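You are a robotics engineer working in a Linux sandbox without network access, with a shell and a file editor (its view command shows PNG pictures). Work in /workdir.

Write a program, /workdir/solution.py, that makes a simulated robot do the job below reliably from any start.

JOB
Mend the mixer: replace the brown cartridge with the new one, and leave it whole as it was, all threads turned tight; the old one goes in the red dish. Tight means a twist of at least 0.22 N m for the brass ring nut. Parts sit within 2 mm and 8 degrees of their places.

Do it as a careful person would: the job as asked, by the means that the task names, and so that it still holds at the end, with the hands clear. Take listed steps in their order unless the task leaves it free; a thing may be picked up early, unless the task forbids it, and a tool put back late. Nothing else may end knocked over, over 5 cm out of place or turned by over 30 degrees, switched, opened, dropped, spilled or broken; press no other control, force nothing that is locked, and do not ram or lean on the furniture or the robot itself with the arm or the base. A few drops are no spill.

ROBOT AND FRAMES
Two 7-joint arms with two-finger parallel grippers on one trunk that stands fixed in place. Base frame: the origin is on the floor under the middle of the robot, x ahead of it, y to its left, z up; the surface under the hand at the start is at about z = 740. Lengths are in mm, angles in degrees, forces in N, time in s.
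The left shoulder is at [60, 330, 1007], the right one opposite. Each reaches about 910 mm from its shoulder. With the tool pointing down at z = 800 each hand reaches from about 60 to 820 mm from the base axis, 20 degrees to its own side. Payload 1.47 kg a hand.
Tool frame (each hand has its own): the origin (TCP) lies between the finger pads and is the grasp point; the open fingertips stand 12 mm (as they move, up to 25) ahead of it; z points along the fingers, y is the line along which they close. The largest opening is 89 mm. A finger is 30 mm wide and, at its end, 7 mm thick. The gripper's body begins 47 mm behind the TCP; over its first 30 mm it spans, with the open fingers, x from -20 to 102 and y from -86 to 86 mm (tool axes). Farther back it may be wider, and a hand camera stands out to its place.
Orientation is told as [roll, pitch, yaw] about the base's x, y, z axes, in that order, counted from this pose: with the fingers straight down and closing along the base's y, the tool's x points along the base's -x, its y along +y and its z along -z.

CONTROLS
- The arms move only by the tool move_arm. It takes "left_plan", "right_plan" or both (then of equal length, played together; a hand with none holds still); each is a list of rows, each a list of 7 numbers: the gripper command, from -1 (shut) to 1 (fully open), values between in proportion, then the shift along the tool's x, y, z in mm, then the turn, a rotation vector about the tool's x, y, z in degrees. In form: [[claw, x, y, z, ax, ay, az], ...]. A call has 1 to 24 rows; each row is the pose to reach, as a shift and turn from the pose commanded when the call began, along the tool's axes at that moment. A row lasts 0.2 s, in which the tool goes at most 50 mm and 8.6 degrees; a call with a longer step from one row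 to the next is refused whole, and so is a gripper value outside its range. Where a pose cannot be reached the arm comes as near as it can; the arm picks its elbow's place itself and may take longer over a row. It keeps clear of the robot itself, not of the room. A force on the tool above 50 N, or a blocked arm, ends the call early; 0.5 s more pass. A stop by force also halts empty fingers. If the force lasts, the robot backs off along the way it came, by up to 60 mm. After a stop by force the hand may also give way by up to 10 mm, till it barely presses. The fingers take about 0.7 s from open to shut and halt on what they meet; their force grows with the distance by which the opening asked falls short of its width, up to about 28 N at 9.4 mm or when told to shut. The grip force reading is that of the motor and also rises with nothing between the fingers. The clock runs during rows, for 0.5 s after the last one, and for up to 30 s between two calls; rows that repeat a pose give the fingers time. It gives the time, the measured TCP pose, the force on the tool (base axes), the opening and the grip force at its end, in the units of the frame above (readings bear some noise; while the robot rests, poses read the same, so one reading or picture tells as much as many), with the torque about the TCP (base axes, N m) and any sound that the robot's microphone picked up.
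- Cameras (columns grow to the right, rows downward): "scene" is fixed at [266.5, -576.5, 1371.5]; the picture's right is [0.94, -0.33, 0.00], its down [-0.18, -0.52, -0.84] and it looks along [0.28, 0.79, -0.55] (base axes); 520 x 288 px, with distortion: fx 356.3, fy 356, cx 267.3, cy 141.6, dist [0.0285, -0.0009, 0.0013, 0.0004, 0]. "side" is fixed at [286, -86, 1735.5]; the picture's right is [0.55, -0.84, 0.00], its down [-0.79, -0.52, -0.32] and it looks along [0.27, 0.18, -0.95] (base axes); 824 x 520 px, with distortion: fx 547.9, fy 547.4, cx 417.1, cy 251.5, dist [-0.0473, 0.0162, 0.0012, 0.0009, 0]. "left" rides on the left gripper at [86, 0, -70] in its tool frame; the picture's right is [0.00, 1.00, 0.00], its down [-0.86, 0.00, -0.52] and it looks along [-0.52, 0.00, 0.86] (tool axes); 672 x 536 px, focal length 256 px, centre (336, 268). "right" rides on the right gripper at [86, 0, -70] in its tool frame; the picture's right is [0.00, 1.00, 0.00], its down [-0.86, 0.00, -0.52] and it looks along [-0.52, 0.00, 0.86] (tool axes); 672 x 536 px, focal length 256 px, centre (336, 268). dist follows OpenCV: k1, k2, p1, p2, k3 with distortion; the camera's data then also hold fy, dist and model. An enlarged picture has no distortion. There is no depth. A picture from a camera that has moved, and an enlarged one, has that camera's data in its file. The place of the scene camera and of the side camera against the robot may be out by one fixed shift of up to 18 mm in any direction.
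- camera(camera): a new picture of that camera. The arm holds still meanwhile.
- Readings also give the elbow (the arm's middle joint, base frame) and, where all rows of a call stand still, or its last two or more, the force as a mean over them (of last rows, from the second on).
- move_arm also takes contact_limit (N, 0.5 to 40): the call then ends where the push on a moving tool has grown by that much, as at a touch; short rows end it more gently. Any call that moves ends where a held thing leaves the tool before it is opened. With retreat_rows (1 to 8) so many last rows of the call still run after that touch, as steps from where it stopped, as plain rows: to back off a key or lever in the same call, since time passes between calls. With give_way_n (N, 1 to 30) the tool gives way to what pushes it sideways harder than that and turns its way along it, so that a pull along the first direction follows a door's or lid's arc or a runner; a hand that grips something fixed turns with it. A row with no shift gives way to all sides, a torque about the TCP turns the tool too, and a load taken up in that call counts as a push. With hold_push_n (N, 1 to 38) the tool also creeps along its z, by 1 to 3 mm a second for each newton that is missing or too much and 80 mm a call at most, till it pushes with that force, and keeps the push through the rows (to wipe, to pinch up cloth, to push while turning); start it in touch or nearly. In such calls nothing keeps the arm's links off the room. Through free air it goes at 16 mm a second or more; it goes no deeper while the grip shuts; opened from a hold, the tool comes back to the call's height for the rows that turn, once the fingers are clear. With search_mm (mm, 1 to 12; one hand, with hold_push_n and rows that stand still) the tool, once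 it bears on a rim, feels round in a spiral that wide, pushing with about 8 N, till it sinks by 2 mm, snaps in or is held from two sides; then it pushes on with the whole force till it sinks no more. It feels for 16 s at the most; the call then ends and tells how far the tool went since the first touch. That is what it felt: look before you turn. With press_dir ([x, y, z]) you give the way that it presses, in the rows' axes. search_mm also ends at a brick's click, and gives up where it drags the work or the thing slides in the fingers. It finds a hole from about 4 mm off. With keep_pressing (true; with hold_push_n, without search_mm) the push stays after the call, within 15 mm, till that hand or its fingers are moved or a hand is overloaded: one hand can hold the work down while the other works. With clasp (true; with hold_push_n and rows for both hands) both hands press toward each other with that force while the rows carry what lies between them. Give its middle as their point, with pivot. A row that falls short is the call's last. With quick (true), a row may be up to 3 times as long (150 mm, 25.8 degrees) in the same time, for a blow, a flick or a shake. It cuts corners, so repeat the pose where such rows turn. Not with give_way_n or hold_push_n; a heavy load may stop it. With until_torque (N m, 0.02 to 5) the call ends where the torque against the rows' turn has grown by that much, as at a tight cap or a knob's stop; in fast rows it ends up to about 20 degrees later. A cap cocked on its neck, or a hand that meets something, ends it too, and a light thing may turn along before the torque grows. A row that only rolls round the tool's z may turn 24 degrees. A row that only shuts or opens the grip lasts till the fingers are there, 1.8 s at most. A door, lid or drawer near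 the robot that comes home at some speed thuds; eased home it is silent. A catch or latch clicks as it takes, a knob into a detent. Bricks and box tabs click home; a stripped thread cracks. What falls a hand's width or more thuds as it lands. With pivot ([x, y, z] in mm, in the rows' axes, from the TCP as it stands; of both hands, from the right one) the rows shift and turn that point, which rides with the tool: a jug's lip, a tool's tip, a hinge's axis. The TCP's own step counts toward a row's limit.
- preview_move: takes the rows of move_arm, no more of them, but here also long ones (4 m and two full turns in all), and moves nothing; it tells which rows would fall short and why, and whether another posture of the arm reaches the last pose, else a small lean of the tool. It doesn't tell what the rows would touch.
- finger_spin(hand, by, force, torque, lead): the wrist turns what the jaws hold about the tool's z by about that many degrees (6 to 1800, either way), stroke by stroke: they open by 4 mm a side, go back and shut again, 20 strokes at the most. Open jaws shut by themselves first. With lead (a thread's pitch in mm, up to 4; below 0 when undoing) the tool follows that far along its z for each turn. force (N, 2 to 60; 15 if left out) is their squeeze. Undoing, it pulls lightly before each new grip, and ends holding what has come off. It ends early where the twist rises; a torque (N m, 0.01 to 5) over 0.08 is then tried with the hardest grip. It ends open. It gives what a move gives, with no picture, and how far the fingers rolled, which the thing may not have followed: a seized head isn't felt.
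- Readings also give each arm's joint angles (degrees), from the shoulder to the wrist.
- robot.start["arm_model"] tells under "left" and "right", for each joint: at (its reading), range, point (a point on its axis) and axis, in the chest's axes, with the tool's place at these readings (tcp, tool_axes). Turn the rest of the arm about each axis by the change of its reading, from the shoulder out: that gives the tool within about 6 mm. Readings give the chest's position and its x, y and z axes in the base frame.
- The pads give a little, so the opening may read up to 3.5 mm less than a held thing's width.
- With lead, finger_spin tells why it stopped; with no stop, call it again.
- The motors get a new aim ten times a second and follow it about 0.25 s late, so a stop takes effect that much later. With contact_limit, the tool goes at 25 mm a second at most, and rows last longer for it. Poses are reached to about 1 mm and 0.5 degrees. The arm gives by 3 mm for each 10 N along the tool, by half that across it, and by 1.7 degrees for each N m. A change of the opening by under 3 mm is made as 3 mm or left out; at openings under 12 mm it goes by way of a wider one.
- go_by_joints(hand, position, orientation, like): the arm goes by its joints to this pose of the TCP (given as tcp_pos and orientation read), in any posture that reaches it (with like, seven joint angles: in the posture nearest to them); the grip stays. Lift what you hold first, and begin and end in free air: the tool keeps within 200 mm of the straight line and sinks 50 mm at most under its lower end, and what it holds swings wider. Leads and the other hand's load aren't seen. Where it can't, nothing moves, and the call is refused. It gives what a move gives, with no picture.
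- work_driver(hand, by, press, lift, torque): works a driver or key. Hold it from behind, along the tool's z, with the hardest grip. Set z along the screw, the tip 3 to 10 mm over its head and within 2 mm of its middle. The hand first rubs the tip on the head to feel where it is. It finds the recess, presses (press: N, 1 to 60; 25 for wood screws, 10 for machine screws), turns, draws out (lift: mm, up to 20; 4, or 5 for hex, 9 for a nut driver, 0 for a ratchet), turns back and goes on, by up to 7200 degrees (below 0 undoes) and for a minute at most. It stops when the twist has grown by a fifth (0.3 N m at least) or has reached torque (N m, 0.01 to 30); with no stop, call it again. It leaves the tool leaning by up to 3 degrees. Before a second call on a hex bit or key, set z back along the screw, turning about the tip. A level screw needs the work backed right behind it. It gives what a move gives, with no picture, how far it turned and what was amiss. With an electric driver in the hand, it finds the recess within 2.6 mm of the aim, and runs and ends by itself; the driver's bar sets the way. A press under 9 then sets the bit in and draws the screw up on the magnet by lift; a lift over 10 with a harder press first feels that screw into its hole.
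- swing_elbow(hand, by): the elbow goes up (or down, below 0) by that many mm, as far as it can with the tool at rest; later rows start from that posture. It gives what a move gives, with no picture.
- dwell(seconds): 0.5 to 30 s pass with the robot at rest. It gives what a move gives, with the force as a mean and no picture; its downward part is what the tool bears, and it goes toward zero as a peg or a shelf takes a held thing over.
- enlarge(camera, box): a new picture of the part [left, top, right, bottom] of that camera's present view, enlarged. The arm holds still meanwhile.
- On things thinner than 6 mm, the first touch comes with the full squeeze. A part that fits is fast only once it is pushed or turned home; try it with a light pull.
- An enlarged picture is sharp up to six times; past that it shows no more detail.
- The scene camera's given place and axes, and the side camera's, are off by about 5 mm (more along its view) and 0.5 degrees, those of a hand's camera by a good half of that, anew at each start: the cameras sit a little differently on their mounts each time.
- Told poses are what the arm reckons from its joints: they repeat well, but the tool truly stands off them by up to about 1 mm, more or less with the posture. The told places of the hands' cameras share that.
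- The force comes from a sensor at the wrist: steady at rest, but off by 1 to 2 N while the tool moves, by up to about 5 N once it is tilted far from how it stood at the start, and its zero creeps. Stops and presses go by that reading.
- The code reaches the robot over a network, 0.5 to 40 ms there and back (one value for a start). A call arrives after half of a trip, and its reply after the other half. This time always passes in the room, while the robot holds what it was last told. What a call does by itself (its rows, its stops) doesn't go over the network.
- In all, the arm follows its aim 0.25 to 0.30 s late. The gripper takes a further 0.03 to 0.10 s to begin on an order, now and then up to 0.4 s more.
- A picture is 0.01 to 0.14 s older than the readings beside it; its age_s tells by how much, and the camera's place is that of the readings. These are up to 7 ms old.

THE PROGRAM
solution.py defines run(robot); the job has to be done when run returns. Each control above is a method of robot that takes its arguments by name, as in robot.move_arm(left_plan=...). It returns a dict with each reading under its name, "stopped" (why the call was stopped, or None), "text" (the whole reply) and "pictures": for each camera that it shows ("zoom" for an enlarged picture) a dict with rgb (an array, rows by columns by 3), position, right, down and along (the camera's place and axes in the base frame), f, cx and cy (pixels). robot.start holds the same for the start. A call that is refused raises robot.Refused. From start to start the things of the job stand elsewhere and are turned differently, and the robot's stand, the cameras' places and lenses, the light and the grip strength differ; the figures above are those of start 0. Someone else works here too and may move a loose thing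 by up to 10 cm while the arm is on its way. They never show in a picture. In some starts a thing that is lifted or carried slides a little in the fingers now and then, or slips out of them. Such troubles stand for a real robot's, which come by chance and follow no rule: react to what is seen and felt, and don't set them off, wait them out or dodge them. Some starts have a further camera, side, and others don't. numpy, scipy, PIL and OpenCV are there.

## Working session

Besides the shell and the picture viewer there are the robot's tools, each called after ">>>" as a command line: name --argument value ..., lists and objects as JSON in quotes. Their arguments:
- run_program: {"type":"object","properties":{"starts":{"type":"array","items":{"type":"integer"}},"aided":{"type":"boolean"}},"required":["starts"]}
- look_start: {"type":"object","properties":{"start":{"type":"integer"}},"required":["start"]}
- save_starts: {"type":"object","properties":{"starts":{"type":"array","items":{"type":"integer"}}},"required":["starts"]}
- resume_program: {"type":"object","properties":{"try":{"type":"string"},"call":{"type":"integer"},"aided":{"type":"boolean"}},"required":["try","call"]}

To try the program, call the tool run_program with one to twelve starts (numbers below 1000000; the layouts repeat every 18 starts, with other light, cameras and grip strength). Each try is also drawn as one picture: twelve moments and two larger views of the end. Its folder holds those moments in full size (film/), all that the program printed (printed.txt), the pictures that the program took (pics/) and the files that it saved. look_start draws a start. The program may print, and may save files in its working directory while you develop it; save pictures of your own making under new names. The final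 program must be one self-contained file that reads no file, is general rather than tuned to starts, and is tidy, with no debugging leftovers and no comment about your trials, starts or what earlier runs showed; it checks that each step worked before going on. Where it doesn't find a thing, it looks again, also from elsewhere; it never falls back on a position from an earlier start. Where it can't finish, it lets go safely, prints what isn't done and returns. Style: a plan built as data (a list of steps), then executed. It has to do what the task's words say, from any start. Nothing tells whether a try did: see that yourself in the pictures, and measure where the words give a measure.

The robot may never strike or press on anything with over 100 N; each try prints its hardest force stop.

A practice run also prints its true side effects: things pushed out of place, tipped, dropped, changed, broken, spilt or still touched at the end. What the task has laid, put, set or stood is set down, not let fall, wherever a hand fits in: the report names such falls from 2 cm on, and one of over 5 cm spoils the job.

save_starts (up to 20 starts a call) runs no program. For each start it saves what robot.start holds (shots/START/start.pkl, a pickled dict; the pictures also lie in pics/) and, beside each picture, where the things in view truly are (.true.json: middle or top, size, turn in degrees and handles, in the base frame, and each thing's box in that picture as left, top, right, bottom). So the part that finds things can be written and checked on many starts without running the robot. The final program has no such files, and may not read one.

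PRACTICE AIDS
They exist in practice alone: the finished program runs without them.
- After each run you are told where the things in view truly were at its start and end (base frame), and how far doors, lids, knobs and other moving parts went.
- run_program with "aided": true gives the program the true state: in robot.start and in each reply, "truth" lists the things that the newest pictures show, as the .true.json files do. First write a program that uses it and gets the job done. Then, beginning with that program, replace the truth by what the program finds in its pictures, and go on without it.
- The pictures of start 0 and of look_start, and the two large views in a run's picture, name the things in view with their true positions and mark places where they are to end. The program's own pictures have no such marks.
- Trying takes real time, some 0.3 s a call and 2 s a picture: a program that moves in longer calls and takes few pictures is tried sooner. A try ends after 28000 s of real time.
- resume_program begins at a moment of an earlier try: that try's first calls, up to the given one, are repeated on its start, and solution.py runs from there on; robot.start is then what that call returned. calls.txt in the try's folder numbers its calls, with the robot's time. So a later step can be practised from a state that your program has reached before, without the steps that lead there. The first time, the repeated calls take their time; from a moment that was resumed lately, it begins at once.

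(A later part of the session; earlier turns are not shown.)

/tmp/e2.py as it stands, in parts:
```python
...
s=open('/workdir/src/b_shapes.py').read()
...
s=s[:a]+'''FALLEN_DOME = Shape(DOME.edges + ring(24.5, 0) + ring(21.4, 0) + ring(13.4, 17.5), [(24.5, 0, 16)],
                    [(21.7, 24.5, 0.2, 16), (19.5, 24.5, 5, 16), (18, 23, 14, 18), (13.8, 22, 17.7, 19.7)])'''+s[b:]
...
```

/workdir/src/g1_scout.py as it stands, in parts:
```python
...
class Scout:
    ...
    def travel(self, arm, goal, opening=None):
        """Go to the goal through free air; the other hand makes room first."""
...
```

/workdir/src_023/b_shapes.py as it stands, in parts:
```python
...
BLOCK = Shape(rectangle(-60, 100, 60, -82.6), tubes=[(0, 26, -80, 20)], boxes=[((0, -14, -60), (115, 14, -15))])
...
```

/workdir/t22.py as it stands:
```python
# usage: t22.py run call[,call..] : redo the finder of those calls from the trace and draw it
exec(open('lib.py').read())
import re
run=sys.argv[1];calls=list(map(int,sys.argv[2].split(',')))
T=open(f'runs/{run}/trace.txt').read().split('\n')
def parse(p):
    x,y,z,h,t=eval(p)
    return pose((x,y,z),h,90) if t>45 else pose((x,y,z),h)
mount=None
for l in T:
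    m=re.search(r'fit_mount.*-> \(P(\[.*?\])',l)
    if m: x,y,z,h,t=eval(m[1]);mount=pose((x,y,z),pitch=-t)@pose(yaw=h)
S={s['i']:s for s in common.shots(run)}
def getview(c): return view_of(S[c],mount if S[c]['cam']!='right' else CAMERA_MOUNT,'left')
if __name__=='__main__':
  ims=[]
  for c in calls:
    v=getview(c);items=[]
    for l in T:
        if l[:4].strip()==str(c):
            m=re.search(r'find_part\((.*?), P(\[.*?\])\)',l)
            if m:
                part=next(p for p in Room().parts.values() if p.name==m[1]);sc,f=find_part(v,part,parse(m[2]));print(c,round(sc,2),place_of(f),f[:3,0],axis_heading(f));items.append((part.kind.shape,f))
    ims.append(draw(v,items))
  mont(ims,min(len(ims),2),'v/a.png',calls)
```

```bash
cd /workdir; python summ.py 025; echo; grep -n "slipped" -B14 -A40 runs/025_start66/trace.txt | head -90 | cut -c1-190
```

```text
start63 tw [0.32, 0.39, 0.45] dome end-start [0.1 0.1] lever [-0.6  0.2] F 17 j1 56 [[-3, 2, 17], [-2, 1, 17]] ppss [] minscore 0.7
start64 tw [0.38, 0.45, 0.52] dome end-start [0.3 0. ] lever [0.2 0. ] F 20 j1 58 [[-3, 1, 18], [-4, 2, 19]] ppss [] minscore 0.71
start65 tw [0.37, 0.26, 0.49] dome end-start [0.2 0.4] lever [0.1 0.1] F 19 j1 63 [[-4, 4, 18], [0, 0, 19]] ppss [] minscore 0.72
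start66 tw [-0.04, -0.01, 0.0] dome end-start [0. 0.] lever [0. 0.] F 5 j1 93 [] pp [] minscore 0.76
start67 tw [0.36, 0.45, 0.52] dome end-start [-0.4  0.4] lever [-0.2 -0.2] F 21 j1 66 [[-4, 2, 19], [-2, 0, 21]] ppss [] minscore 0.72
start68 tw [0.34, 0.27, 0.45] dome end-start [-0.2  0.1] lever [-0.2 -0.1] F 19 j1 63 [[0, 0, 16], [0, 1, 17]] ppss [] minscore 0.67
start69 tw [0.34, 0.36, 0.5] dome end-start [-0.2  0.1] lever [0. 0.] F 17 j1 52 [[-3, 2, 16]] ptpts ['323:shove', '326:shove', '329:shove', '332:shove', '335:shove', '338:shove'] minscore 0.72
start70 tw [0.31, 0.4, 0.32] dome end-start [0.  0.3] lever [-0.1  0.1] F 18 j1 67 [[-2, 0, 17], [-2, 0, 18]] ppss [] minscore 0.75
start71 tw [0.29, 0.48, 0.51] dome end-start [0.5 0.3] lever [0.6 0. ] F 21 j1 58 [[-4, 1, 20], [-4, 2, 20]] pptss [] minscore 0.73
start72 tw [0.3, 0.4, 0.56] dome end-start [ 0.  -0.3] lever [-0.1 -0.1] F 19 j1 150 [[-1, 1, 13], [-2, 1, 19]] ppss ['110:unwind'] minscore 0.74
start73 tw [0.23, 0.4, 0.46] dome end-start [-0.1  0.1] lever [-0.3  0.2] F 19 j1 46 [[-3, 2, 18], [-3, 0, 19]] ppss [] minscore 0.68
start77 tw [0.2, 0.44, 0.47] dome end-start [0.1 0.2] lever [-0.2  0. ] F 19 j1 152 [[-3, 2, 16], [-4, 2, 19]] ppss ['116:unwind'] minscore 0.75

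171- 121  233.4       grip(left, 0) -> None at T[627.8, -9.9, 884.5, 0.8, 0.0, 0.0] w 38.5 F [-0.3, 0.0, 0.2] tw -0.01 poppop
172- 121  233.4       regrip_nut(ring nut, 30) -> 0.00 at T[627.8, -9.9, 884.5, 0.8, 0.0, 0.0] w 38.5 F [-0.3, 0.0, 0.2] tw -0.01 poppop
173- 122  235.0       turn_nut(ring nut, 20, 5) -> None at T[627.7, -9.7, 884.5, 20.6, 0.0, 0.0] w 38.5 F [-0.5, 0.2, 0.2] tw -0.01 poppop
174- 124  240.3       turn_nut(ring nut, 280, 14) -> None at T[627.7, -10.5, 885.5, -59.1, -0.1, -0.3] w 38.5 F [-0.2, 0.2, -0.4] tw 0.00 poppop
175- 125  241.1     lift(left, ring nut, 52.50)
176- 126  244.4       touch(left, T[627.4, -10.1, 941.4, -59.4, 0.0, 0.0], 7, 4) -> False at T[627.5, -9.9, 942.0, -59.3, -0.1, -0.3] w 38.5 F [-0.4, 0.0, -0.6] tw 0.00 poppop
177- 127  244.4       find_in_hand(P[627.5, -9.5, 910.0, -59.3, 0.1]) -> (0.80, P[628.5, -11.9, 908.3, -60.2, 1.6])
178- 127  244.4       look_in_hand(left) -> True hold T[-1.3, -0.2, 33.8, 0.9, 1.4, 0.3]
179- 127  244.4     = lift -> True
180- 127  244.4   = pick -> True
181- 127  244.4   put(left)
182- 127  244.4     parking(ring nut) -> list288
183- 128  246.7     STOP stopped in row 5 (left hand): the held thing left the tool; the commanded pose is now the measured one
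184- 129  247.6     grip(left, 0) -> None at T[602.2, 45.9, 961.7, -59.4, 0.2, 0.2] w 0.0 F [-0.3, -0.1, 0.1] tw 0.00 poppop
185: 129  247.6     !! travel: Trouble('the ring nut slipped out of the fingers')
186: 129  247.6   !! put: Trouble('the ring nut slipped out of the fingers')
187- 129  247.6   locate(ring nut)
188- 131  257.5     travel(left, T[603.3, 44.2, 959.0, 2.3, 0.0, 0.0], 89.00) -> None at T[603.4, 44.3, 958.9, 2.2, 0.0, 0.2] w 88.9 F [-0.2, 0.0, 0.3] tw 0.00 poppop
189- 132  257.5     candidates(ring nut, 0, [603.3, 44.2, 769.0]) -> list5
190- 133  257.5     find_part(ring nut, P[707.3, -49.8, 740.0, 179.7, 0.0]) -> (0.43, P[706.9, -45.5, 740.0, -177.5, 0.0])
191- 133  257.5     find_part(ring nut, P[707.3, -49.8, 763.0, -0.3, 180.0]) -> (0.30, P[709.7, -46.5, 763.0, -0.3, 180.0])
192- 134  257.5     find_part(ring nut, P[701.3, -47.8, 749.0, 179.7, 0.0]) -> (0.44, P[701.8, -42.4, 749.0, -176.3, 0.0])
193- 134  257.5     find_part(ring nut, P[701.3, -47.8, 772.0, -0.3, 180.0]) -> (0.30, P[703.5, -44.5, 772.0, -0.3, 180.0])
194- 135  257.5     find_part(ring nut, P[685.3, -35.8, 775.0, 179.7, 0.0]) -> (0.40, P[684.2, -35.8, 775.0, -177.7, 0.0])
195- 135  257.5     find_part(ring nut, T[685.3, -35.8, 798.0, 179.7, 0.0, 0.0]) -> (0.28, T[689.3, -38.0, 798.0, 179.7, 0.0, 0.0])
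196- 136  257.5     find_part(ring nut, P[619.3, -43.8, 775.0, 179.7, 0.0]) -> (0.16, P[620.5, -42.3, 775.0, -179.6, 0.0])
197- 136  257.5     find_part(ring nut, T[619.3, -43.8, 798.0, 179.7, 0.0, 0.0]) -> (0.14, T[621.4, -46.0, 798.0, 179.7, -0.0, 0.0])
198- 137  257.5     find_part(ring nut, P[567.3, -43.8, 775.0, 179.7, 0.0]) -> (0.12, P[565.8, -42.1, 775.0, -179.0, 0.0])
199- 137  257.5     find_part(ring nut, T[567.3, -43.8, 798.0, 179.7, 0.0, 0.0]) -> (0.15, T[574.5, -48.6, 798.0, 179.7, 0.0, 0.0])
200- 137  257.5     candidates(ring nut, 1, [603.3, 44.2, 769.0]) -> list5 cpu 13.8
201- 138  257.5     find_part(ring nut, P[678.2, -34.8, 795.0, -15.0, 90.0]) -> (0.24, P[682.1, -41.1, 795.0, 0.8, 90.0])
202- 138  257.5     find_part(ring nut, P[700.4, -40.7, 795.0, 165.0, 90.0]) -> (0.30, P[703.9, -43.8, 795.0, 156.4, 90.0])
203- 139  257.5     find_part(ring nut, P[700.2, -42.8, 769.0, -15.0, 90.0]) -> (0.35, P[700.2, -42.5, 769.0, -29.1, 90.0])
204- 139  257.5     find_part(ring nut, P[722.4, -48.7, 769.0, 165.0, 90.0]) -> (0.30, P[719.6, -53.6, 769.0, 151.2, 90.0])
205- 140  257.5     find_part(ring nut, P[699.3, -43.5, 795.0, 150.0, 90.0]) -> (0.30, P[704.1, -43.5, 795.0, 157.4, 90.0])
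206- 140  257.5     find_part(ring nut, P[679.4, -32.0, 795.0, -30.0, 90.0]) -> (0.26, P[679.5, -38.9, 795.0, -13.6, 90.0])
207- 141  257.5     find_part(ring nut, P[660.8, 28.2, 795.0, 180.0, 90.0]) -> (0.26, P[661.6, 28.2, 795.0, 175.1, 90.0])
208- 141  257.5     find_part(ring nut, P[637.8, 28.2, 795.0, -0.0, 90.0]) -> (0.22, P[639.6, 28.9, 795.0, 0.9, 90.0])
209- 142  257.5     find_part(ring nut, P[720.4, -48.7, 769.0, 165.0, 90.0]) -> (0.30, P[719.8, -52.8, 769.0, 157.0, 90.0])
210- 142  257.5     find_part(ring nut, P[698.2, -42.8, 769.0, -15.0, 90.0]) -> (0.35, P[699.8, -42.4, 769.0, -28.1, 90.0])
211- 143  280.2     travel(left, T[603.3, 44.2, 959.0, 92.3, 0.0, 0.0], 89.00) -> None at T[603.3, 44.0, 959.2, 92.1, 0.0, 0.3] w 88.9 F [-0.4, 0.1, 0.3] tw 0.00 poppop
212- 144  280.2     candidates(ring nut, 0, [603.3, 44.2, 769.0]) -> list5
213- 145  280.2     find_part(ring nut, P[579.3, 110.2, 749.0, 179.7, 0.0]) -> (0.20, P[578.7, 116.6, 749.0, 177.5, 0.0])
214- 145  280.2     find_part(ring nut, P[579.3, 110.2, 772.0, -0.3, 180.0]) -> (0.20, P[577.3, 119.5, 772.0, -0.3, 180.0])
215- 146  280.2     find_part(ring nut, P[651.3, 210.2, 749.0, 179.7, 0.0]) -> (0.13, P[641.9, 210.8, 749.0, 165.4, 0.0])
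216- 146  280.2     find_part(ring nut, P[651.3, 210.2, 772.0, -0.3, 180.0]) -> (0.09, P[642.1, 211.2, 772.0, -0.3, 180.0])
217- 147  280.2     find_part(ring nut, P[591.3, 28.2, 775.0, 179.7, 0.0]) -> (0.20, P[590.6, 26.1, 775.0, -175.3, 0.0])
218- 147  280.2     find_part(ring nut, T[591.3, 28.2, 798.0, 179.7, 0.0, 0.0]) -> (0.20, T[588.7, 28.4, 798.0, 179.7, 0.0, 0.0])
219- 148  280.2     find_part(ring nut, P[627.3, -49.8, 775.0, 179.7, 0.0]) -> (0.16, P[628.2, -48.7, 775.0, 175.0, 0.0])
220- 148  280.2     find_part(ring nut, T[627.3, -49.8, 798.0, 179.7, 0.0, 0.0]) -> (0.15, T[627.8, -49.4, 798.0, 179.7, 0.0, 0.0])
221- 149  280.2     find_part(ring nut, P[647.3, 14.2, 775.0, 179.7, 0.0]) -> (0.48, P[640.2, 11.9, 775.0, 177.8, 0.0])
222- 149  280.2     find_part(ring nut, T[647.3, 14.2, 798.0, 179.7, 0.0, 0.0]) -> (0.49, T[640.3, 12.2, 798.0, 179.7, -0.0, 0.0])
223- 149  280.2     candidates(ring nut, 1, [603.3, 44.2, 769.0]) -> list5 cpu 15.4
224- 150  280.2     find_part(ring nut, P[537.8, -47.8, 795.0, 0.0, 90.0]) -> (0.25, P[538.6, -47.1, 795.0, -1.8, 90.0])
225- 150  280.2     find_part(ring nut, P[560.8, -47.8, 795.0, 180.0, 90.0]) -> (0.27, P[561.8, -41.6, 795.0, 178.2, 90.0])
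226- 151  280.2     find_part(ring nut, P[544.2, 29.2, 795.0, -15.0, 90.0]) -> (0.18, P[542.0, 29.7, 795.0, -5.1, 90.0])
```

View /workdir/runs/025_start66/film.png

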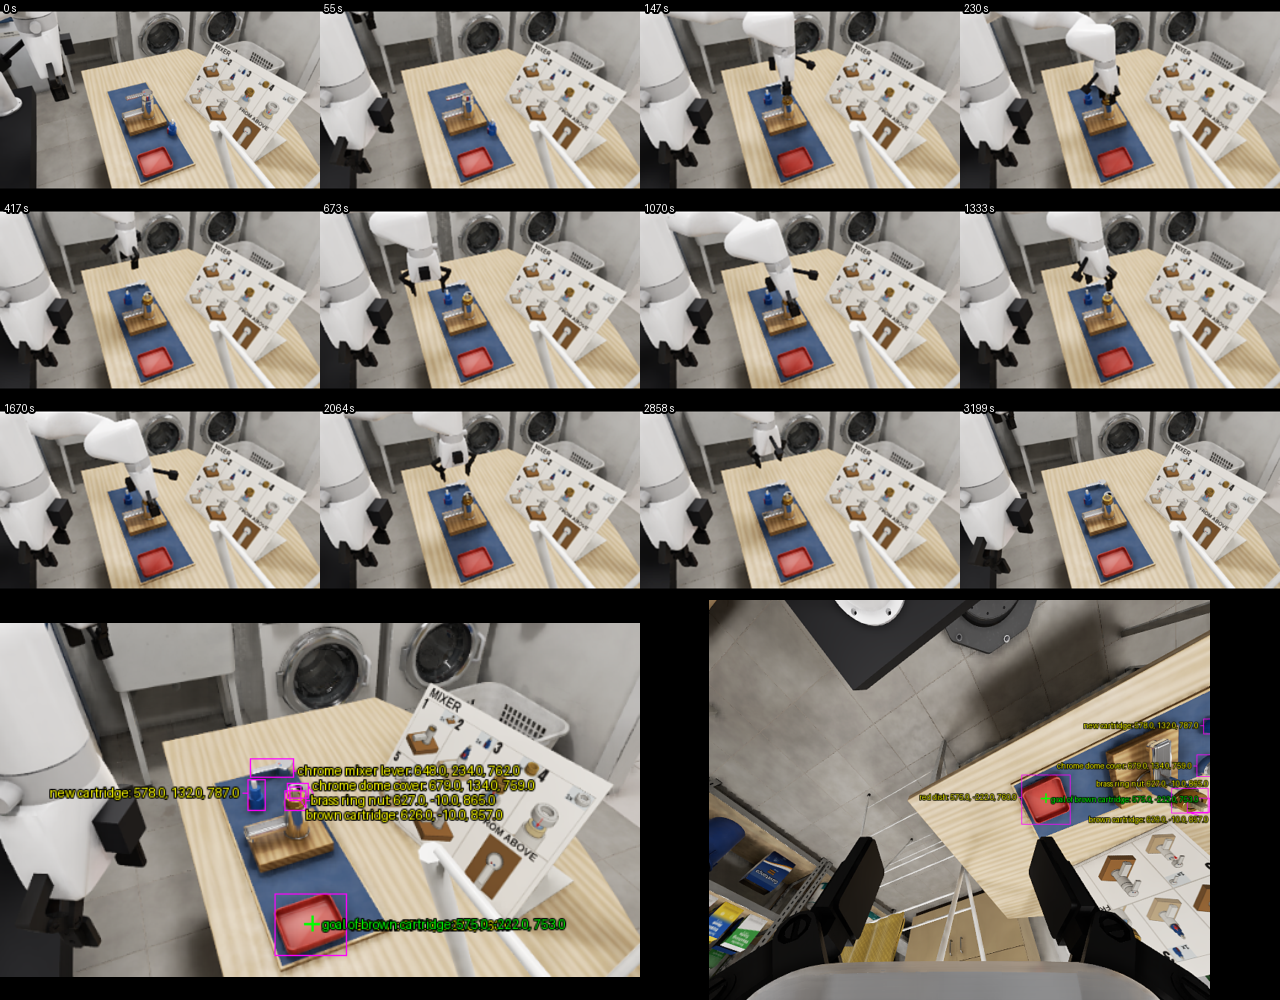

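```bash
cd /workdir && grep -n "lever slipped" -B12 -A44 runs/025_start69/trace.txt | head -90 | cut -c1-200; echo ...; awk '$1>=305' runs/025_start69/trace.txt | head -40 | cut -c1-200
```

```text
47-  28   61.0     lift(left, lever, 31.06)
48-  29   63.1       HEARD pop
49-  29   63.1       touch(left, T[677.0, 141.3, 937.2, 30.5, 0.0, 0.0], 16, 4) -> False at T[677.2, 141.9, 937.6, 30.5, -0.2, 0.0] w 44.4 F [0.0, 0.1, -1.3] tw 0.00 pop
50-  30   63.1       find_in_hand(P[677.1, 142.1, 908.2, -179.5, 0.1]) -> (0.81, P[677.8, 142.2, 908.3, 179.6, 0.5])
51-  30   63.1       look_in_hand(left) -> True hold P[0.5, 0.0, 29.3, 30.9, 179.6]
52-  30   63.1     = lift -> True
53-  30   63.1   = pick -> True
54-  30   63.1   put(left)
55-  30   63.1     parking(lever) -> list300
56-  31   66.3     HEARD thud
57-  31   66.3     STOP stopped in row 7 (left hand): the held thing left the tool; the commanded pose is now the measured one
58-  32   67.3     grip(left, 0) -> None at T[679.1, 233.5, 957.4, 30.5, -0.1, -0.2] w 0.0 F [0.0, 0.2, 0.1] tw 0.00 popthud
59:  32   67.3     !! travel: Trouble('the lever slipped out of the fingers')
60:  32   67.3   !! put: Trouble('the lever slipped out of the fingers')
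61-  32   67.3   locate(lever)
62-  33   69.1     travel(left, T[679.7, 233.7, 959.0, 21.2, 0.0, 0.0], 89.00) -> None at T[679.2, 233.4, 959.1, 21.4, 0.2, 0.1] w 88.8 F [-0.3, 0.2, 0.4] tw 0.01 popthud
63-  34   69.1     candidates(lever, 0, [679.7, 233.7, 769.0]) -> list5
64-  35   69.1     find_part(lever, P[717.7, 109.7, 775.0, -179.7, 0.0]) -> (0.00, P[718.4, 112.8, 775.0, 93.1, 0.0])
65-  36   69.1     find_part(lever, P[869.7, 199.7, 740.0, -179.7, 0.0]) -> (0.73, P[870.6, 201.5, 740.0, 14.6, 0.0])
66-  36   69.1 carry_out(pull off the dome)
67-  36   69.1   locate(dome)
68-  36   69.1   locate(dome)
69-  36   69.1   parking(dome) -> list288
70-  36   69.1   choose(dome, list288) -> Move(11 left hold P[-0.0, -0.0, 28.4, 30.0, 180.0] -> P[680.3, 314.4, 748.9, 180.0, 0.0])
71-  36   69.1   pick(dome, Move(11 left hold P[-0.0, -0.0, 28.4, 30.0, 180.0] -> P[680.3, 314.4, 748.9, 180.0, 0.0]))
72-  36   69.1     inspect_tap()
73-  37   73.8       travel(left, T[677.0, 141.3, 940.0, 8.0, 0.0, 0.0], 89.00) -> None at T[677.3, 140.6, 940.4, 7.9, 0.1, 0.0] w 88.8 F [-0.3, 0.3, -0.3] tw 0.00 popthud
74-  38   73.8       find_flat(BLOCK, P[677.0, 141.3, 857.0, -179.7, 0.0], 12, 6) -> (0.88, P[677.7, 140.9, 857.0, -179.6, 0.0])
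75-  39   73.8       find_on_tap(dome, P[677.7, 140.9, 857.0, -179.6, 0.0]) -> (0.84, P[677.7, 141.2, 857.0, -179.6, 0.0])
76-  39   73.8     = inspect_tap -> 
77-  40   76.4     travel(left, T[677.6, 141.2, 938.4, 30.4, -0.0, -0.0], 69.20) -> None at T[677.5, 141.0, 938.3, 30.4, 0.2, -0.0] w 68.7 F [0.1, 0.1, 0.1] tw 0.00 popthud
78-  40   76.4     settle(left, T[677.6, 141.2, 938.4, 30.4, -0.0, -0.0], 1.20) -> None at T[677.5, 141.0, 938.3, 30.4, 0.2, -0.0] w 68.7 F [0.1, 0.1, 0.1] tw 0.00 popthud
79-  41   79.2     touch(left, T[677.6, 141.2, 885.4, 30.4, -0.0, -0.0], 5, 5) -> False at T[677.6, 140.4, 885.1, 30.4, 0.2, -0.0] w 68.7 F [0.0, 0.1, -0.4] tw 0.01 popthud
80-  42   80.0     settle(left, T[677.6, 141.2, 885.4, 30.4, -0.0, -0.0]) -> None at T[677.9, 141.6, 885.1, 30.4, -0.3, 0.3] w 68.7 F [0.3, 0.1, 0.3] tw 0.00 popthud
81-  43   81.7     grip(left, 0) -> None at T[678.0, 141.7, 885.3, 30.4, -0.3, 0.2] w 47.1 F [-0.2, 0.3, 0.1] tw 0.00 popthud
82-  43   81.7     lift(left, dome, 51.96)
83-  44   84.8       HEARD pop
84-  44   84.8       touch(left, T[677.6, 141.2, 937.4, 30.4, -0.0, -0.0], 16, 4) -> False at T[677.6, 142.1, 937.9, 30.4, -0.3, 0.2] w 47.1 F [-0.3, 0.4, 0.1] tw -0.01 popthudpop
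85-  45   84.8       find_in_hand(P[677.3, 141.6, 909.6, -179.6, 0.0]) -> (0.66, P[677.0, 141.7, 909.2, -179.6, 0.1])
86-  45   84.8       look_in_hand(left) -> True hold P[-0.6, -0.5, 28.7, 30.0, 179.7]
87-  45   84.8     = lift -> True
88-  45   84.8   = pick -> True
89-  45   84.8   put(left)
90-  45   84.8     parking(dome) -> list288
91-  46   89.1     travel(left, T[680.9, 314.8, 812.6, 30.0, -0.2, 0.2]) -> None at T[680.7, 315.8, 813.1, 30.1, -0.3, 0.3] w 47.1 F [0.1, 0.1, 0.0] tw 0.00 popthudpop
92-  47   89.1     find_in_hand(P[680.1, 315.4, 784.4, -179.9, 0.2]) -> (0.75, P[680.3, 315.6, 784.3, -180.0, 0.5])
93-  47   89.1     look_in_hand(left) -> True hold P[-0.5, -0.4, 28.8, 30.1, 179.8]
94-  47   89.1     parking(dome) -> list288
95-  49   94.4     touch(left, P[680.8, 314.8, 766.7, -149.9, 179.8], 3, 2.50) -> True at T[681.5, 315.9, 777.3, 30.1, -0.3, 0.3] w 47.1 F [-0.3, 0.3, 0.3] tw 0.02 popthudpop
96-  49   94.4     lower(left, T[680.8, 314.8, 777.7, 30.1, 0.1, 0.1], 4) -> -0.42 at T[681.5, 315.9, 777.3, 30.1, -0.3, 0.3] w 47.1 F [-0.3, 0.3, 0.3] tw 0.02 popthudpop
97-  49   94.4     release(left, P[680.3, 314.4, 749.0, 180.0, 0.0])
98-  50   95.5       grip(left, 69.20) -> None at T[681.5, 315.9, 777.3, 30.1, -0.3, 0.3] w 69.6 F [-0.2, 0.3, 0.1] tw 0.02 popthudpop
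99-  52   96.5     find_part(dome, P[680.3, 314.4, 749.0, 180.0, 0.0]) -> (0.89, P[680.8, 315.4, 749.0, 180.0, 0.0])
100-  52   96.5   = put -> True
101-  52   96.5   locate(dome)
102-  52   96.5 carry_out(unscrew the ring nut)
103-  52   96.5   locate(ring nut)
104-  52   96.5   locate(ring nut)
...
 305  534.5     travel(left, T[678.7, 140.7, 940.0, 8.0, 0.0, 0.0], 89.00) -> None at T[678.4, 140.7, 940.1, 7.9, 0.2, 0.0] w 88.5 F [0.4, 0.6, -0.1] tw 0.00 popthudpopthud
 306  534.5     find_flat(BLOCK, P[678.7, 140.7, 857.0, 179.8, 0.0], 12, 6) -> (0.86, P[678.1, 140.3, 857.0, 179.8, 0.0])
 307  534.5     find_on_tap(dome, P[678.1, 140.3, 857.0, 179.8, 0.0]) -> (0.82, P[678.4, 140.4, 858.0, 179.8, 0.0])
 307  534.5   = inspect_tap -> 
 308  536.3   grip(left, 28.00) -> None at T[678.4, 140.6, 940.0, 7.9, 0.2, 0.0] w 28.5 F [0.3, 0.6, 0.0] tw 0.01 popthudpopthud
 310  541.2   touch(left, T[678.8, 140.4, 898.1, 8.0, 0.0, 0.0], 3, 2.50) -> True at T[679.4, 140.8, 902.8, 7.9, 0.2, 0.0] w 28.5 F [-0.4, 0.6, 0.3] tw 0.02 
 316  546.3   HEARD snap
 317  547.5   STOP stopped in row 4 (left hand): the held thing left the tool; the commanded pose is now the measured one
 317  547.5   inspect_tap()
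 318  549.3     travel(left, T[678.4, 140.4, 940.0, 8.0, 0.0, 0.0], 89.00) -> None at T[677.9, 140.2, 940.1, 8.0, 0.1, 0.0] w 88.8 F [0.0, 0.2, -0.1] tw 0.00 snap
 319  549.3     find_flat(BLOCK, P[678.4, 140.4, 857.0, 179.8, 0.0], 12, 6) -> (0.87, P[678.5, 140.1, 857.0, 179.8, 0.0])
 320  549.3     find_on_tap(dome, P[678.5, 140.1, 857.0, 179.8, 0.0]) -> (0.82, P[678.3, 140.5, 857.0, 179.8, 0.0])
 320  549.3   = inspect_tap -> 
 320  549.3 carry_out(snap the lever on)
 320  549.3   locate(lever)
 320  549.3   inspect_tap()
 321  551.2     travel(left, T[678.3, 140.5, 940.0, 8.0, 0.0, 0.0], 89.00) -> None at T[677.9, 140.2, 940.1, 8.0, 0.1, 0.0] w 88.8 F [0.0, 0.2, 0.0] tw 0.01 snap
 322  551.2     find_flat(BLOCK, P[678.3, 140.5, 857.0, 179.8, 0.0], 12, 6) -> (0.87, P[678.5, 140.1, 857.0, 179.8, 0.0])
 323  551.2     find_on_tap(dome, P[678.5, 140.1, 857.0, 179.8, 0.0]) -> (0.82, P[678.4, 140.5, 857.0, 179.8, 0.0])
 323  551.2   = inspect_tap -> 
 323  551.2   locate(lever)
 323  551.2   choose(lever, list1) -> None
 323  551.2   parking(lever) -> list300
 323  551.2   choose(lever, list300) -> None
 323  551.2   shove(lever)
 323  551.2   !! shove: Trouble('no hand can get at the lever')
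 323  551.2   locate(lever)
 323  551.2   inspect_tap()
 324  553.5     travel(left, T[678.4, 140.5, 940.0, 8.0, 0.0, 0.0], 89.00) -> None at T[677.9, 140.2, 940.1, 8.0, 0.1, 0.0] w 88.8 F [0.0, 0.2, -0.1] tw 0.01 snap
 325  553.5     find_flat(BLOCK, P[678.4, 140.5, 857.0, 179.8, 0.0], 12, 6) -> (0.87, P[678.5, 140.1, 857.0, 179.8, 0.0])
 326  553.5     find_on_tap(dome, P[678.5, 140.1, 857.0, 179.8, 0.0]) -> (0.82, P[678.4, 140.5, 857.0, 179.8, 0.0])
 326  553.5   = inspect_tap -> 
 326  553.5   locate(lever)
 326  553.5   choose(lever, list1) -> None
 326  553.5   parking(lever) -> list300
 326  553.5   choose(lever, list300) -> None
 326  553.5   shove(lever)
 326  553.5   !! shove: Trouble('no hand can get at the lever')
 326  553.5   locate(lever)
 326  553.5   inspect_tap()
```

View /workdir/runs/025_start69/film.png

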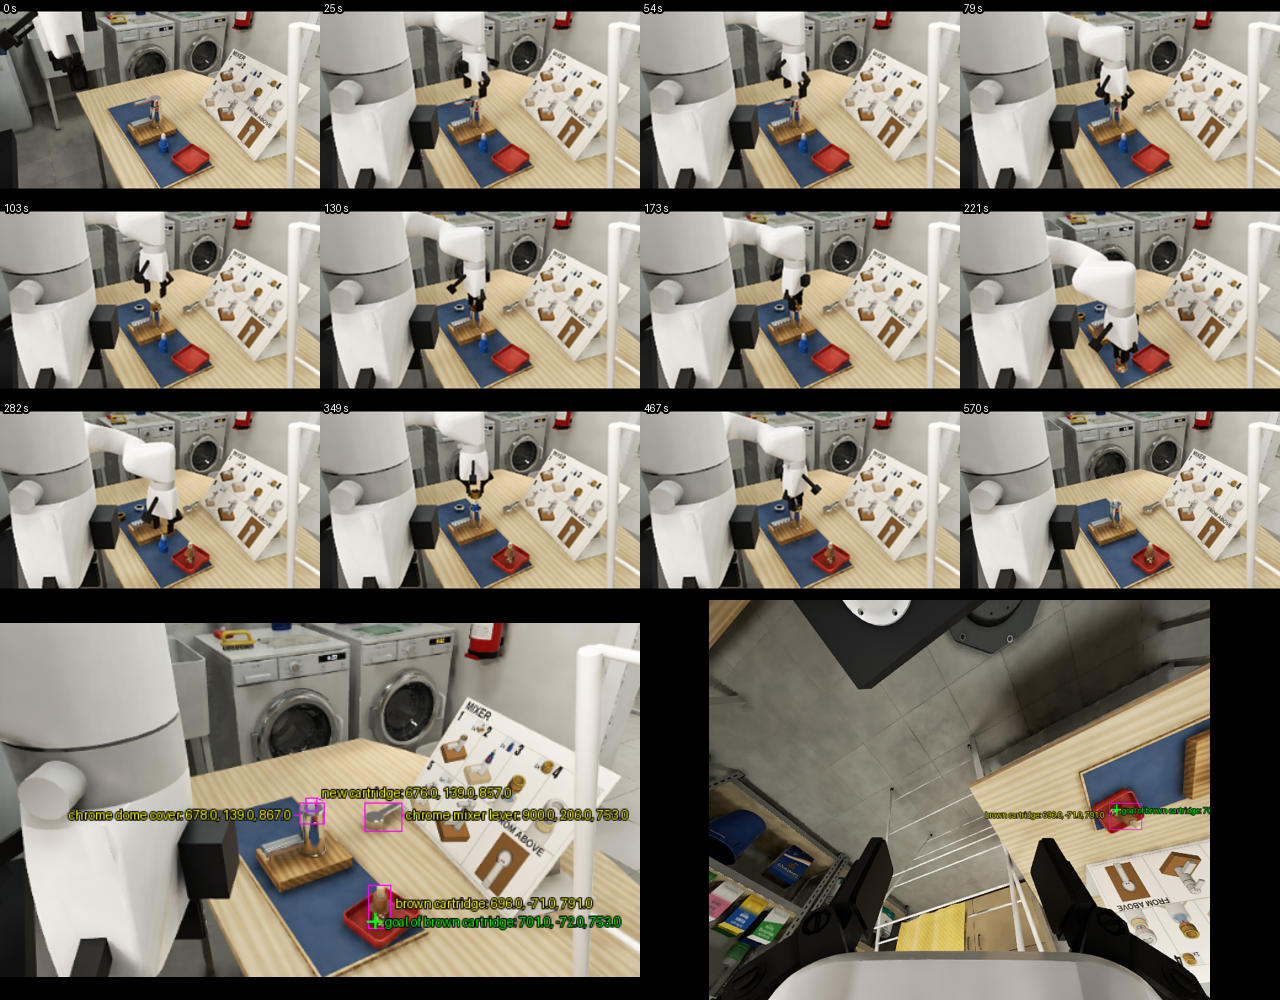

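```bash
cd /workdir && head -75 runs/025_start67/trace.txt | cut -c1-180; ls runs/025_start67/pics | head -12; cat t28.py
```

```text
   0    0.0 carry_out(find the tap)
   0    0.0   find_flat(BOARD_TOP, P[640.4, 88.1, 749.0, 179.9, 0.0], 180, 9) -> (0.64, P[608.7, 94.9, 749.0, 179.6, 0.0]) cpu 2.7
   0    0.0   find_board() -> (0.64, P[608.7, 94.9, 749.0, 179.6, 0.0]) cpu 2.7
   0    0.0   find_flat(BOARD_TOP, P[631.1, 85.8, 749.0, 180.0, 0.0], 180, 9) -> (0.86, P[605.0, 85.9, 749.0, -179.8, 0.0])
   0    0.0   find_board() -> (0.86, P[605.0, 85.9, 749.0, -179.8, 0.0])
   3   13.5   travel(left, T[627.0, 86.0, 959.0, 6.7, 0.0, 0.0], 89.00) -> None at T[626.8, 86.4, 958.3, 6.8, 0.1, -0.0] w 88.8 F [-0.1, -0.1, 0.3] tw 0.00 
   4   13.5   find_flat(BLOCK, P[627.0, 86.0, 857.0, -179.8, 0.0], 120, 24) -> (0.40, P[624.7, 89.9, 857.0, 179.7, 0.0])
   5   17.9   travel(left, T[627.0, 86.0, 959.0, 96.7, 0.0, 0.0], 89.00) -> None at T[627.4, 86.5, 958.9, 97.0, 0.2, -0.0] w 88.8 F [-0.1, 0.1, 0.3] tw 0.00 
   6   17.9   find_flat(BLOCK, P[627.0, 86.0, 857.0, -179.8, 0.0], 120, 24) -> (0.59, P[628.1, 90.2, 857.0, 179.8, 0.0])
   8   25.3   travel(left, T[627.0, 86.0, 959.0, -83.3, 0.0, 0.0], 89.00) -> None at T[627.2, 86.4, 959.2, -83.2, -0.1, 0.0] w 88.8 F [0.3, -0.4, 0.5] tw 0.00 
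   9   25.3   find_flat(BLOCK, P[627.0, 86.0, 857.0, -179.8, 0.0], 120, 24) -> (0.62, P[631.6, 90.6, 857.0, 179.7, 0.0])
  10   29.6   travel(left, T[627.0, 86.0, 959.0, -173.3, 0.0, 0.0], 89.00) -> None at T[627.3, 86.1, 958.7, -173.2, 0.0, -0.2] w 88.8 F [-0.3, -0.4, 0.1] tw 0.00 
  11   29.6   find_flat(BLOCK, P[627.0, 86.0, 857.0, -179.8, 0.0], 120, 24) -> (0.42, P[627.6, 91.8, 857.0, 180.0, 0.0])
  11   29.6   find_flat(BOARD_TOP, P[488.1, 147.8, 749.0, -173.1, 0.0], 180, 9) -> (0.51, P[563.0, 53.1, 749.0, -173.3, 0.0]) cpu 2.3
  11   29.6   find_board() -> (0.51, P[563.0, 53.1, 749.0, -173.3, 0.0]) cpu 2.4
  11   29.6   find_flat(BOARD_TOP, P[596.7, -291.7, 749.0, 150.0, 0.0], 180, 9) -> (0.50, P[422.4, -404.0, 749.0, 150.0, 0.0])
  11   29.6   find_board() -> (0.50, P[422.4, -404.0, 749.0, 150.0, 0.0])
  14   42.7   travel(left, T[450.0, 150.0, 1130.0, 0.2, 0.0, 0.0]) -> None at T[449.8, 149.4, 1130.6, 0.3, 0.1, 0.1] w 88.8 F [0.2, -0.3, 0.1] tw 0.00 
  15   42.7   find_flat(BOARD_TOP, P[634.1, 89.7, 749.0, 179.8, 0.0], 180, 9) -> (0.67, P[607.8, 95.5, 749.0, 179.8, 0.0])
  15   42.7   find_board() -> (0.67, P[607.8, 95.5, 749.0, 179.8, 0.0])
  16   48.1   travel(left, T[629.8, 95.4, 959.0, 7.6, 0.0, 0.0], 89.00) -> None at T[629.2, 95.1, 959.6, 7.3, 0.0, 0.0] w 88.8 F [0.3, -0.3, 0.5] tw 0.00 
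  17   48.1   find_flat(BLOCK, P[629.8, 95.4, 857.0, 179.8, 0.0], 120, 24) -> (0.41, P[624.6, 89.5, 857.0, 179.8, 0.0])
  18   52.4   travel(left, T[629.8, 95.4, 959.0, 97.6, 0.0, 0.0], 89.00) -> None at T[629.3, 95.4, 959.5, 97.5, 0.1, 0.0] w 88.8 F [-0.1, -0.8, 0.1] tw 0.00 
  19   52.4   find_flat(BLOCK, P[629.8, 95.4, 857.0, 179.8, 0.0], 120, 24) -> (0.66, P[627.9, 90.2, 857.0, 179.7, 0.0])
  19   52.4 carry_out(measure how the camera sits)
  20   57.7   travel(left, T[627.9, 90.2, 940.0, 2.1, 0.0, 0.0], 89.00) -> None at T[627.8, 89.7, 940.2, 1.9, 0.0, 0.0] w 88.8 F [0.2, -0.3, 0.1] tw 0.00 
  22   62.6   travel(left, T[627.9, 90.2, 940.0, 92.1, 0.0, 0.0], 89.00) -> None at T[627.9, 90.1, 940.6, 92.0, 0.2, 0.0] w 88.8 F [-0.4, -0.5, 0.1] tw 0.00 
  23   62.6   fit_mount(list1, [[617.9, 95.3, 904.2], [617.9, 85.3, 904.2]]) -> (P[86.0, -0.0, -70.0, 90.0, 31.2], [-3.8, 6.9], 0.00)
  24   68.2   travel(left, T[624.1, 97.1, 940.0, -177.4, 0.0, 0.0], 89.00) -> None at T[624.2, 96.6, 941.0, -177.5, 0.1, 0.0] w 88.8 F [-0.2, 0.1, 0.0] tw 0.00 
  25   68.2   fit_mount(list2, [[614.1, 102.2, 904.2], [614.1, 92.2, 904.2]]) -> (P[89.6, -1.9, -66.8, 90.0, 31.0], [2.8, -6.8], 1.43)
  26   73.1   travel(left, T[626.9, 90.3, 940.0, -87.9, 0.0, 0.0], 89.00) -> None at T[626.6, 90.0, 940.6, -88.1, 0.0, 0.0] w 88.8 F [-0.2, 0.1, 0.2] tw 0.00 
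  27   73.1   fit_mount(list3, [[616.9, 95.4, 904.2], [616.9, 85.4, 904.2]]) -> (P[86.3, -1.4, -63.0, 90.0, 31.1], [-0.0, -0.0], 2.80)
  28   78.8   travel(left, T[566.9, 130.3, 980.0, -176.5, 0.0, 0.0], 89.00) -> None at T[566.1, 129.9, 980.6, -176.5, 0.1, 0.2] w 88.8 F [0.0, -0.5, 0.1] tw 0.00 
  29   78.8   fit_mount(list4, [[616.9, 95.3, 904.2], [616.8, 85.3, 904.2]]) -> (P[84.3, -1.2, -60.2, 89.8, 31.2], [0.3, -0.0], 3.94)
  30   83.5   travel(left, T[567.1, 130.3, 980.0, 93.5, 0.0, 0.0], 89.00) -> None at T[566.5, 129.9, 980.5, 93.3, 0.0, 0.0] w 88.8 F [0.0, -0.3, 0.2] tw 0.00 
  31   83.5   fit_mount(list5, [[617.2, 95.3, 904.2], [617.1, 85.3, 904.2]]) -> (P[84.2, -1.6, -60.0, 89.8, 31.2], [0.0, -0.0], 4.01)
  32   88.8   travel(left, T[627.2, 90.2, 959.0, 7.1, 0.0, 0.0], 89.00) -> None at T[626.9, 90.3, 959.5, 6.8, 0.1, 0.2] w 88.8 F [0.4, -0.3, -0.1] tw 0.00 
  33   88.8   find_flat(BLOCK, P[627.2, 90.2, 857.0, 179.7, 0.0], 120, 24) -> (0.88, P[627.6, 89.8, 857.0, 179.9, 0.0])
  34   91.4   travel(left, T[627.6, 89.8, 940.0, 2.0, 0.0, 0.0], 89.00) -> None at T[627.4, 89.8, 940.2, 1.8, 0.1, 0.2] w 88.8 F [0.3, -0.2, 0.2] tw 0.00 
  35   91.4   fit_mount(list1, [[617.6, 94.8, 904.2], [617.5, 84.8, 904.2]]) -> (P[86.0, -0.0, -70.0, 90.0, 31.2], [5.1, 2.5], 0.00)
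  36   96.4   travel(left, T[632.7, 92.3, 940.0, 92.4, 0.0, 0.0], 89.00) -> None at T[632.4, 91.6, 940.2, 92.4, 0.1, 0.3] w 88.8 F [0.2, 0.1, -0.2] tw 0.00 
  38  101.6   travel(left, T[632.7, 92.3, 940.0, -177.6, 0.0, 0.0], 89.00) -> None at T[632.4, 91.5, 940.2, -177.8, -0.1, 0.1] w 88.8 F [0.2, -0.1, 0.4] tw 0.00 
  40  106.5   travel(left, T[632.7, 92.3, 940.0, -87.6, 0.0, 0.0], 89.00) -> None at T[632.6, 92.4, 940.5, -87.5, 0.0, -0.1] w 88.8 F [0.2, 0.0, 0.4] tw -0.01 
  41  106.5   fit_mount(list2, [[622.7, 97.3, 904.2], [622.7, 87.3, 904.2]]) -> (P[89.7, -1.3, -66.6, 90.0, 31.1], [-6.5, -1.7], 1.46)
  42  111.7   travel(left, T[566.2, 130.6, 980.0, -176.5, 0.0, 0.0], 89.00) -> None at T[565.8, 130.2, 980.8, -176.6, 0.0, 0.1] w 88.8 F [0.3, -0.1, 0.6] tw 0.00 
  43  111.7   fit_mount(list3, [[616.2, 95.6, 904.2], [616.2, 85.6, 904.2]]) -> (P[84.3, -1.4, -60.1, 89.9, 31.2], [0.8, -0.3], 3.96)
  44  116.9   travel(left, T[567.0, 130.3, 980.0, 93.5, 0.0, 0.0], 89.00) -> None at T[566.5, 130.2, 980.7, 93.4, 0.0, -0.1] w 88.8 F [0.3, 0.0, 0.2] tw 0.00 
  45  116.9   fit_mount(list4, [[617.0, 95.3, 904.2], [617.0, 85.3, 904.2]]) -> (P[84.2, -1.8, -60.0, 89.7, 31.2], [0.0, -0.0], 4.01)
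  46  121.9   travel(left, T[627.0, 90.3, 959.0, 7.1, 0.0, 0.0], 89.00) -> None at T[626.3, 89.7, 958.9, 7.1, 0.0, 0.2] w 88.8 F [0.3, -0.4, 0.2] tw 0.00 
  47  121.9   find_flat(BLOCK, P[627.0, 90.3, 857.0, 179.9, 0.0], 120, 24) -> (0.88, P[627.6, 89.9, 857.0, -180.0, 0.0])
  48  124.5   travel(left, T[627.6, 89.9, 940.0, 2.1, 0.0, 0.0], 89.00) -> None at T[627.0, 89.8, 940.2, 2.0, -0.1, 0.2] w 88.8 F [0.3, 0.0, 0.6] tw 0.00 
  49  124.5   fit_mount(list1, [[617.6, 94.9, 904.2], [617.6, 84.9, 904.2]]) -> (P[86.0, -0.0, -70.0, 90.0, 31.2], [5.1, 2.7], 0.00)
  50  129.4   travel(left, T[632.7, 92.5, 940.0, 92.5, 0.0, 0.0], 89.00) -> None at T[632.4, 92.2, 940.7, 92.5, 0.0, 0.0] w 88.8 F [0.0, -0.1, 0.4] tw 0.00 
  52  134.3   travel(left, T[632.7, 92.5, 940.0, -177.5, 0.0, 0.0], 89.00) -> None at T[632.3, 92.5, 940.6, -177.7, 0.1, 0.2] w 88.8 F [0.1, -0.1, 0.4] tw 0.00 
  54  139.5   travel(left, T[632.7, 92.5, 940.0, -87.5, 0.0, 0.0], 89.00) -> None at T[632.3, 92.4, 940.3, -87.7, -0.1, 0.1] w 88.8 F [0.5, -0.3, 0.3] tw 0.00 
  55  139.5   fit_mount(list2, [[622.7, 97.5, 904.2], [622.7, 87.5, 904.2]]) -> (P[89.5, -1.2, -66.6, 90.0, 31.1], [-6.3, -1.6], 1.41)
  56  145.2   travel(left, T[566.4, 130.9, 980.0, -176.5, 0.0, 0.0], 89.00) -> None at T[566.1, 130.7, 980.6, -176.7, 0.0, 0.0] w 88.8 F [0.3, 0.0, 0.4] tw -0.01 
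  57  145.2   fit_mount(list3, [[616.4, 95.9, 904.2], [616.4, 85.9, 904.2]]) -> (P[84.3, -1.3, -60.3, 89.8, 31.2], [0.8, -0.3], 3.86)
  58  150.4   travel(left, T[567.2, 130.6, 980.0, 93.5, 0.0, 0.0], 89.00) -> None at T[566.6, 130.2, 980.6, 93.5, 0.0, -0.1] w 88.8 F [0.7, -0.2, 0.4] tw 0.00 
  59  150.4   fit_mount(list4, [[617.1, 95.6, 904.2], [617.1, 85.6, 904.2]]) -> (P[84.2, -1.6, -60.2, 89.7, 31.2], [0.0, -0.0], 3.91)
  59  150.4 carry_out(find the red dish)
  60  157.0   travel(left, T[625.3, -54.6, 957.2, -4.0, -6.9, -4.0], 89.00) -> None at T[624.4, -55.1, 957.3, -3.9, -6.7, -4.0] w 88.8 F [0.3, 0.0, 0.0] tw 0.00 
  61  157.0   find_flat(DISH, P[576.7, -123.0, 749.0, 180.0, 0.0], 48, 90) -> (0.85, P[574.6, -121.4, 749.0, -179.9, 0.0])
  61  157.0   find_dish(P[607.8, 95.5, 749.0, 179.8, 0.0]) -> (0.85, P[574.6, -121.4, 749.0, -179.9, 0.0])
  61  157.0 carry_out(stand the new cartridge ready)
  61  157.0   locate(new cartridge)
  62  158.3     travel(left, T[625.3, -54.6, 957.2, -4.0, -6.9, -4.0], 89.00) -> None at T[624.5, -55.2, 957.7, -3.9, -6.8, -4.0] w 88.8 F [0.3, 0.0, 0.2] tw 0.00 
  63  158.3     candidates(new cartridge, 0, [647.2, -69.4, 769.0]) -> list3
  64  158.3     find_part(new cartridge, P[697.2, -61.4, 749.0, -180.0, 0.0]) -> (0.83, P[698.9, -61.7, 749.0, 169.6, 0.0])
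  64  158.3   choose(new cartridge, list1) -> None
  64  158.3   parking(new cartridge) -> list288
  64  158.3   choose(new cartridge, list288) -> Move(41 left hold T[4.6, -2.6, 65.8, -30.0, 12.0, -0.0] -> P[683.4, 245.2, 749.0, 160.0, 0.0])
  64  158.3   pick(new cartridge, Move(41 left hold T[4.6, -2.6, 65.8, -30.0, 12.0, -0.0] -> P[683.4, 245.2, 749.0, 160.0, 0.0]))
  66  166.6     travel(left, T[694.9, -58.3, 863.9, 139.6, 12.0, -0.0], 46.00) -> None at T[694.0, -58.7, 864.1, 139.5, 12.1, 0.1] w 46.0 F [0.5, -0.1, 0.8] tw -0.01 
  67  166.6     find_part(new cartridge, P[698.9, -61.7, 749.0, 169.6, 0.0]) -> (0.75, P[697.0, -61.4, 749.0, 170.4, 0.0])
000_left.json
000_left.png
000_right.json
000_right.png
000_scene.json
000_scene.png
000_side.json
000_side.png
006_left.json
006_left.png
008_left.json
008_left.png
# t28.py run calls : montage of pictures
import sys
run,calls=sys.argv[1:3];sys.argv=['',run,calls]
exec(open("t22.py").read().split("if __name__")[0])
mont([draw(getview(c),[]) for c in calls],min(2,len(calls)),'v/a.png',calls)
```

```bash
cd /workdir && python - <<'EOF'
import glob,re,os,numpy as np
A={}
for d in sorted(glob.glob('runs/0*')):
    if not os.path.exists(d+'/trace.txt'): continue
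    T=open(d+'/trace.txt').read()
    m=re.findall(r'fit_mount.*-> \(P(\[.*?\]), \[.*?\], (\S+)\)',T)
    if not m: continue
    p=np.array(eval(m[-1][0]));s=p[:3]-[86,0,-70]
    c=np.array([s[1],-0.856*s[0]-0.517*s[2],-0.517*s[0]+0.856*s[2]])
    blk=[float(x) for x in re.findall(r'find_flat\(BLOCK.*120, 24\) -> \((\S+),',T)][:1]
    r=len([l for l in T.split('\n') if 'travel(right' in l and 'T[33' not in l.split('->')[0]]); rp=len(re.findall(r'pick\(.*right hold',T))
    A[d.split('start')[1]]=(c,float(m[-1][1]),blk,r,rp)
C=np.array([v[0] for v in A.values()]);print(len(C),C.mean(0),C.std(0),np.abs(C).max(0))
for k,v in sorted(A.items(),key=lambda kv:-abs(kv[1][0][2]))[:12]: print(k,np.round(v[0],1),v[1:])
print({k:v[3:] for k,v in A.items() if v[3]})
EOF
cat t22.py | head -40
```

```text
59 [-0.46440678 -0.37632542  0.96076441] [1.30445946 1.5136872  3.37516204] [3.6    4.1046 9.3194]
67 [-1.6 -3.5  9.3] (3.91, [0.4], 0, 0)
30 [-2.8  0.5  6.9] (2.27, [0.71], 4, 2)
34 [-1.3  1.7  6.1] (1.82, [0.82], 0, 0)
51 [ 0.  -2.3  6. ] (2.51, [0.8], 2, 1)
26 [-0.4 -0.3 -5.9] (1.97, [0.88], 1, 0)
56 [ 2.6 -0.8 -5.8] (1.79, [0.88], 0, 0)
66 [ 0.3 -0.9 -5.7] (1.74, [0.87], 2, 1)
48 [ 0.6 -1.9  5.6] (2.32, [0.79], 4, 2)
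61 [-1.5  0.6  5.5] (1.75, [0.87], 1, 0)
33 [ 0.7 -2.9  5.4] (2.45, [0.8], 4, 1)
62 [1.3 0.3 5.2] (1.82, [0.81], 0, 0)
70 [-1.3  0.5  5.2] (1.78, [0.88], 0, 0)
{'17': (1, 0), '4': (2, 1), '19': (2, 1), '26': (1, 0), '32': (3, 1), '21': (4, 2), '24': (1, 0), '33': (4, 1), '37': (4, 2), '27': (1, 0), '29': (2, 1), '30': (4, 2), '35': (1, 0), '40': (1, 0), '13': (2, 1), '47': (2, 1), '48': (4, 2), '53': (1, 0), '58': (4, 1), '50': (5, 2), '51': (2, 1), '54': (1, 0), '55': (4, 2), '57': (4, 2), '60': (1, 0), '61': (1, 0), '63': (1, 0), '65': (2, 1), '66': (2, 1), '68': (5, 2), '69': (2, 1), '72': (1, 0), '73': (7, 2)}
# usage: t22.py run call[,call..] : redo the finder of those calls from the trace and draw it
exec(open('lib.py').read())
import re
run=sys.argv[1];calls=list(map(int,sys.argv[2].split(',')))
T=open(f'runs/{run}/trace.txt').read().split('\n')
def parse(p):
    x,y,z,h,t=eval(p)
    return pose((x,y,z),h,90) if t>45 else pose((x,y,z),h)
mount=None
for l in T:
    m=re.search(r'fit_mount.*-> \(P(\[.*?\])',l)
    if m: x,y,z,h,t=eval(m[1]);mount=pose((x,y,z),pitch=-t)@pose(yaw=h)
S={s['i']:s for s in common.shots(run)}
def getview(c): return view_of(S[c],mount if S[c]['cam']!='right' else CAMERA_MOUNT,'left')
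if __name__=='__main__':
  ims=[]
  for c in calls:
    v=getview(c);items=[]
    for l in T:
        if l[:4].strip()==str(c):
            m=re.search(r'find_part\((.*?), P(\[.*?\])\)',l)
            if m:
                part=next(p for p in Room().parts.values() if p.name==m[1]);sc,f=find_part(v,part,parse(m[2]));print(c,round(sc,2),place_of(f),f[:3,0],axis_heading(f));items.append((part.kind.shape,f))
    ims.append(draw(v,items))
  mont(ims,min(len(ims),2),'v/a.png',calls)
```

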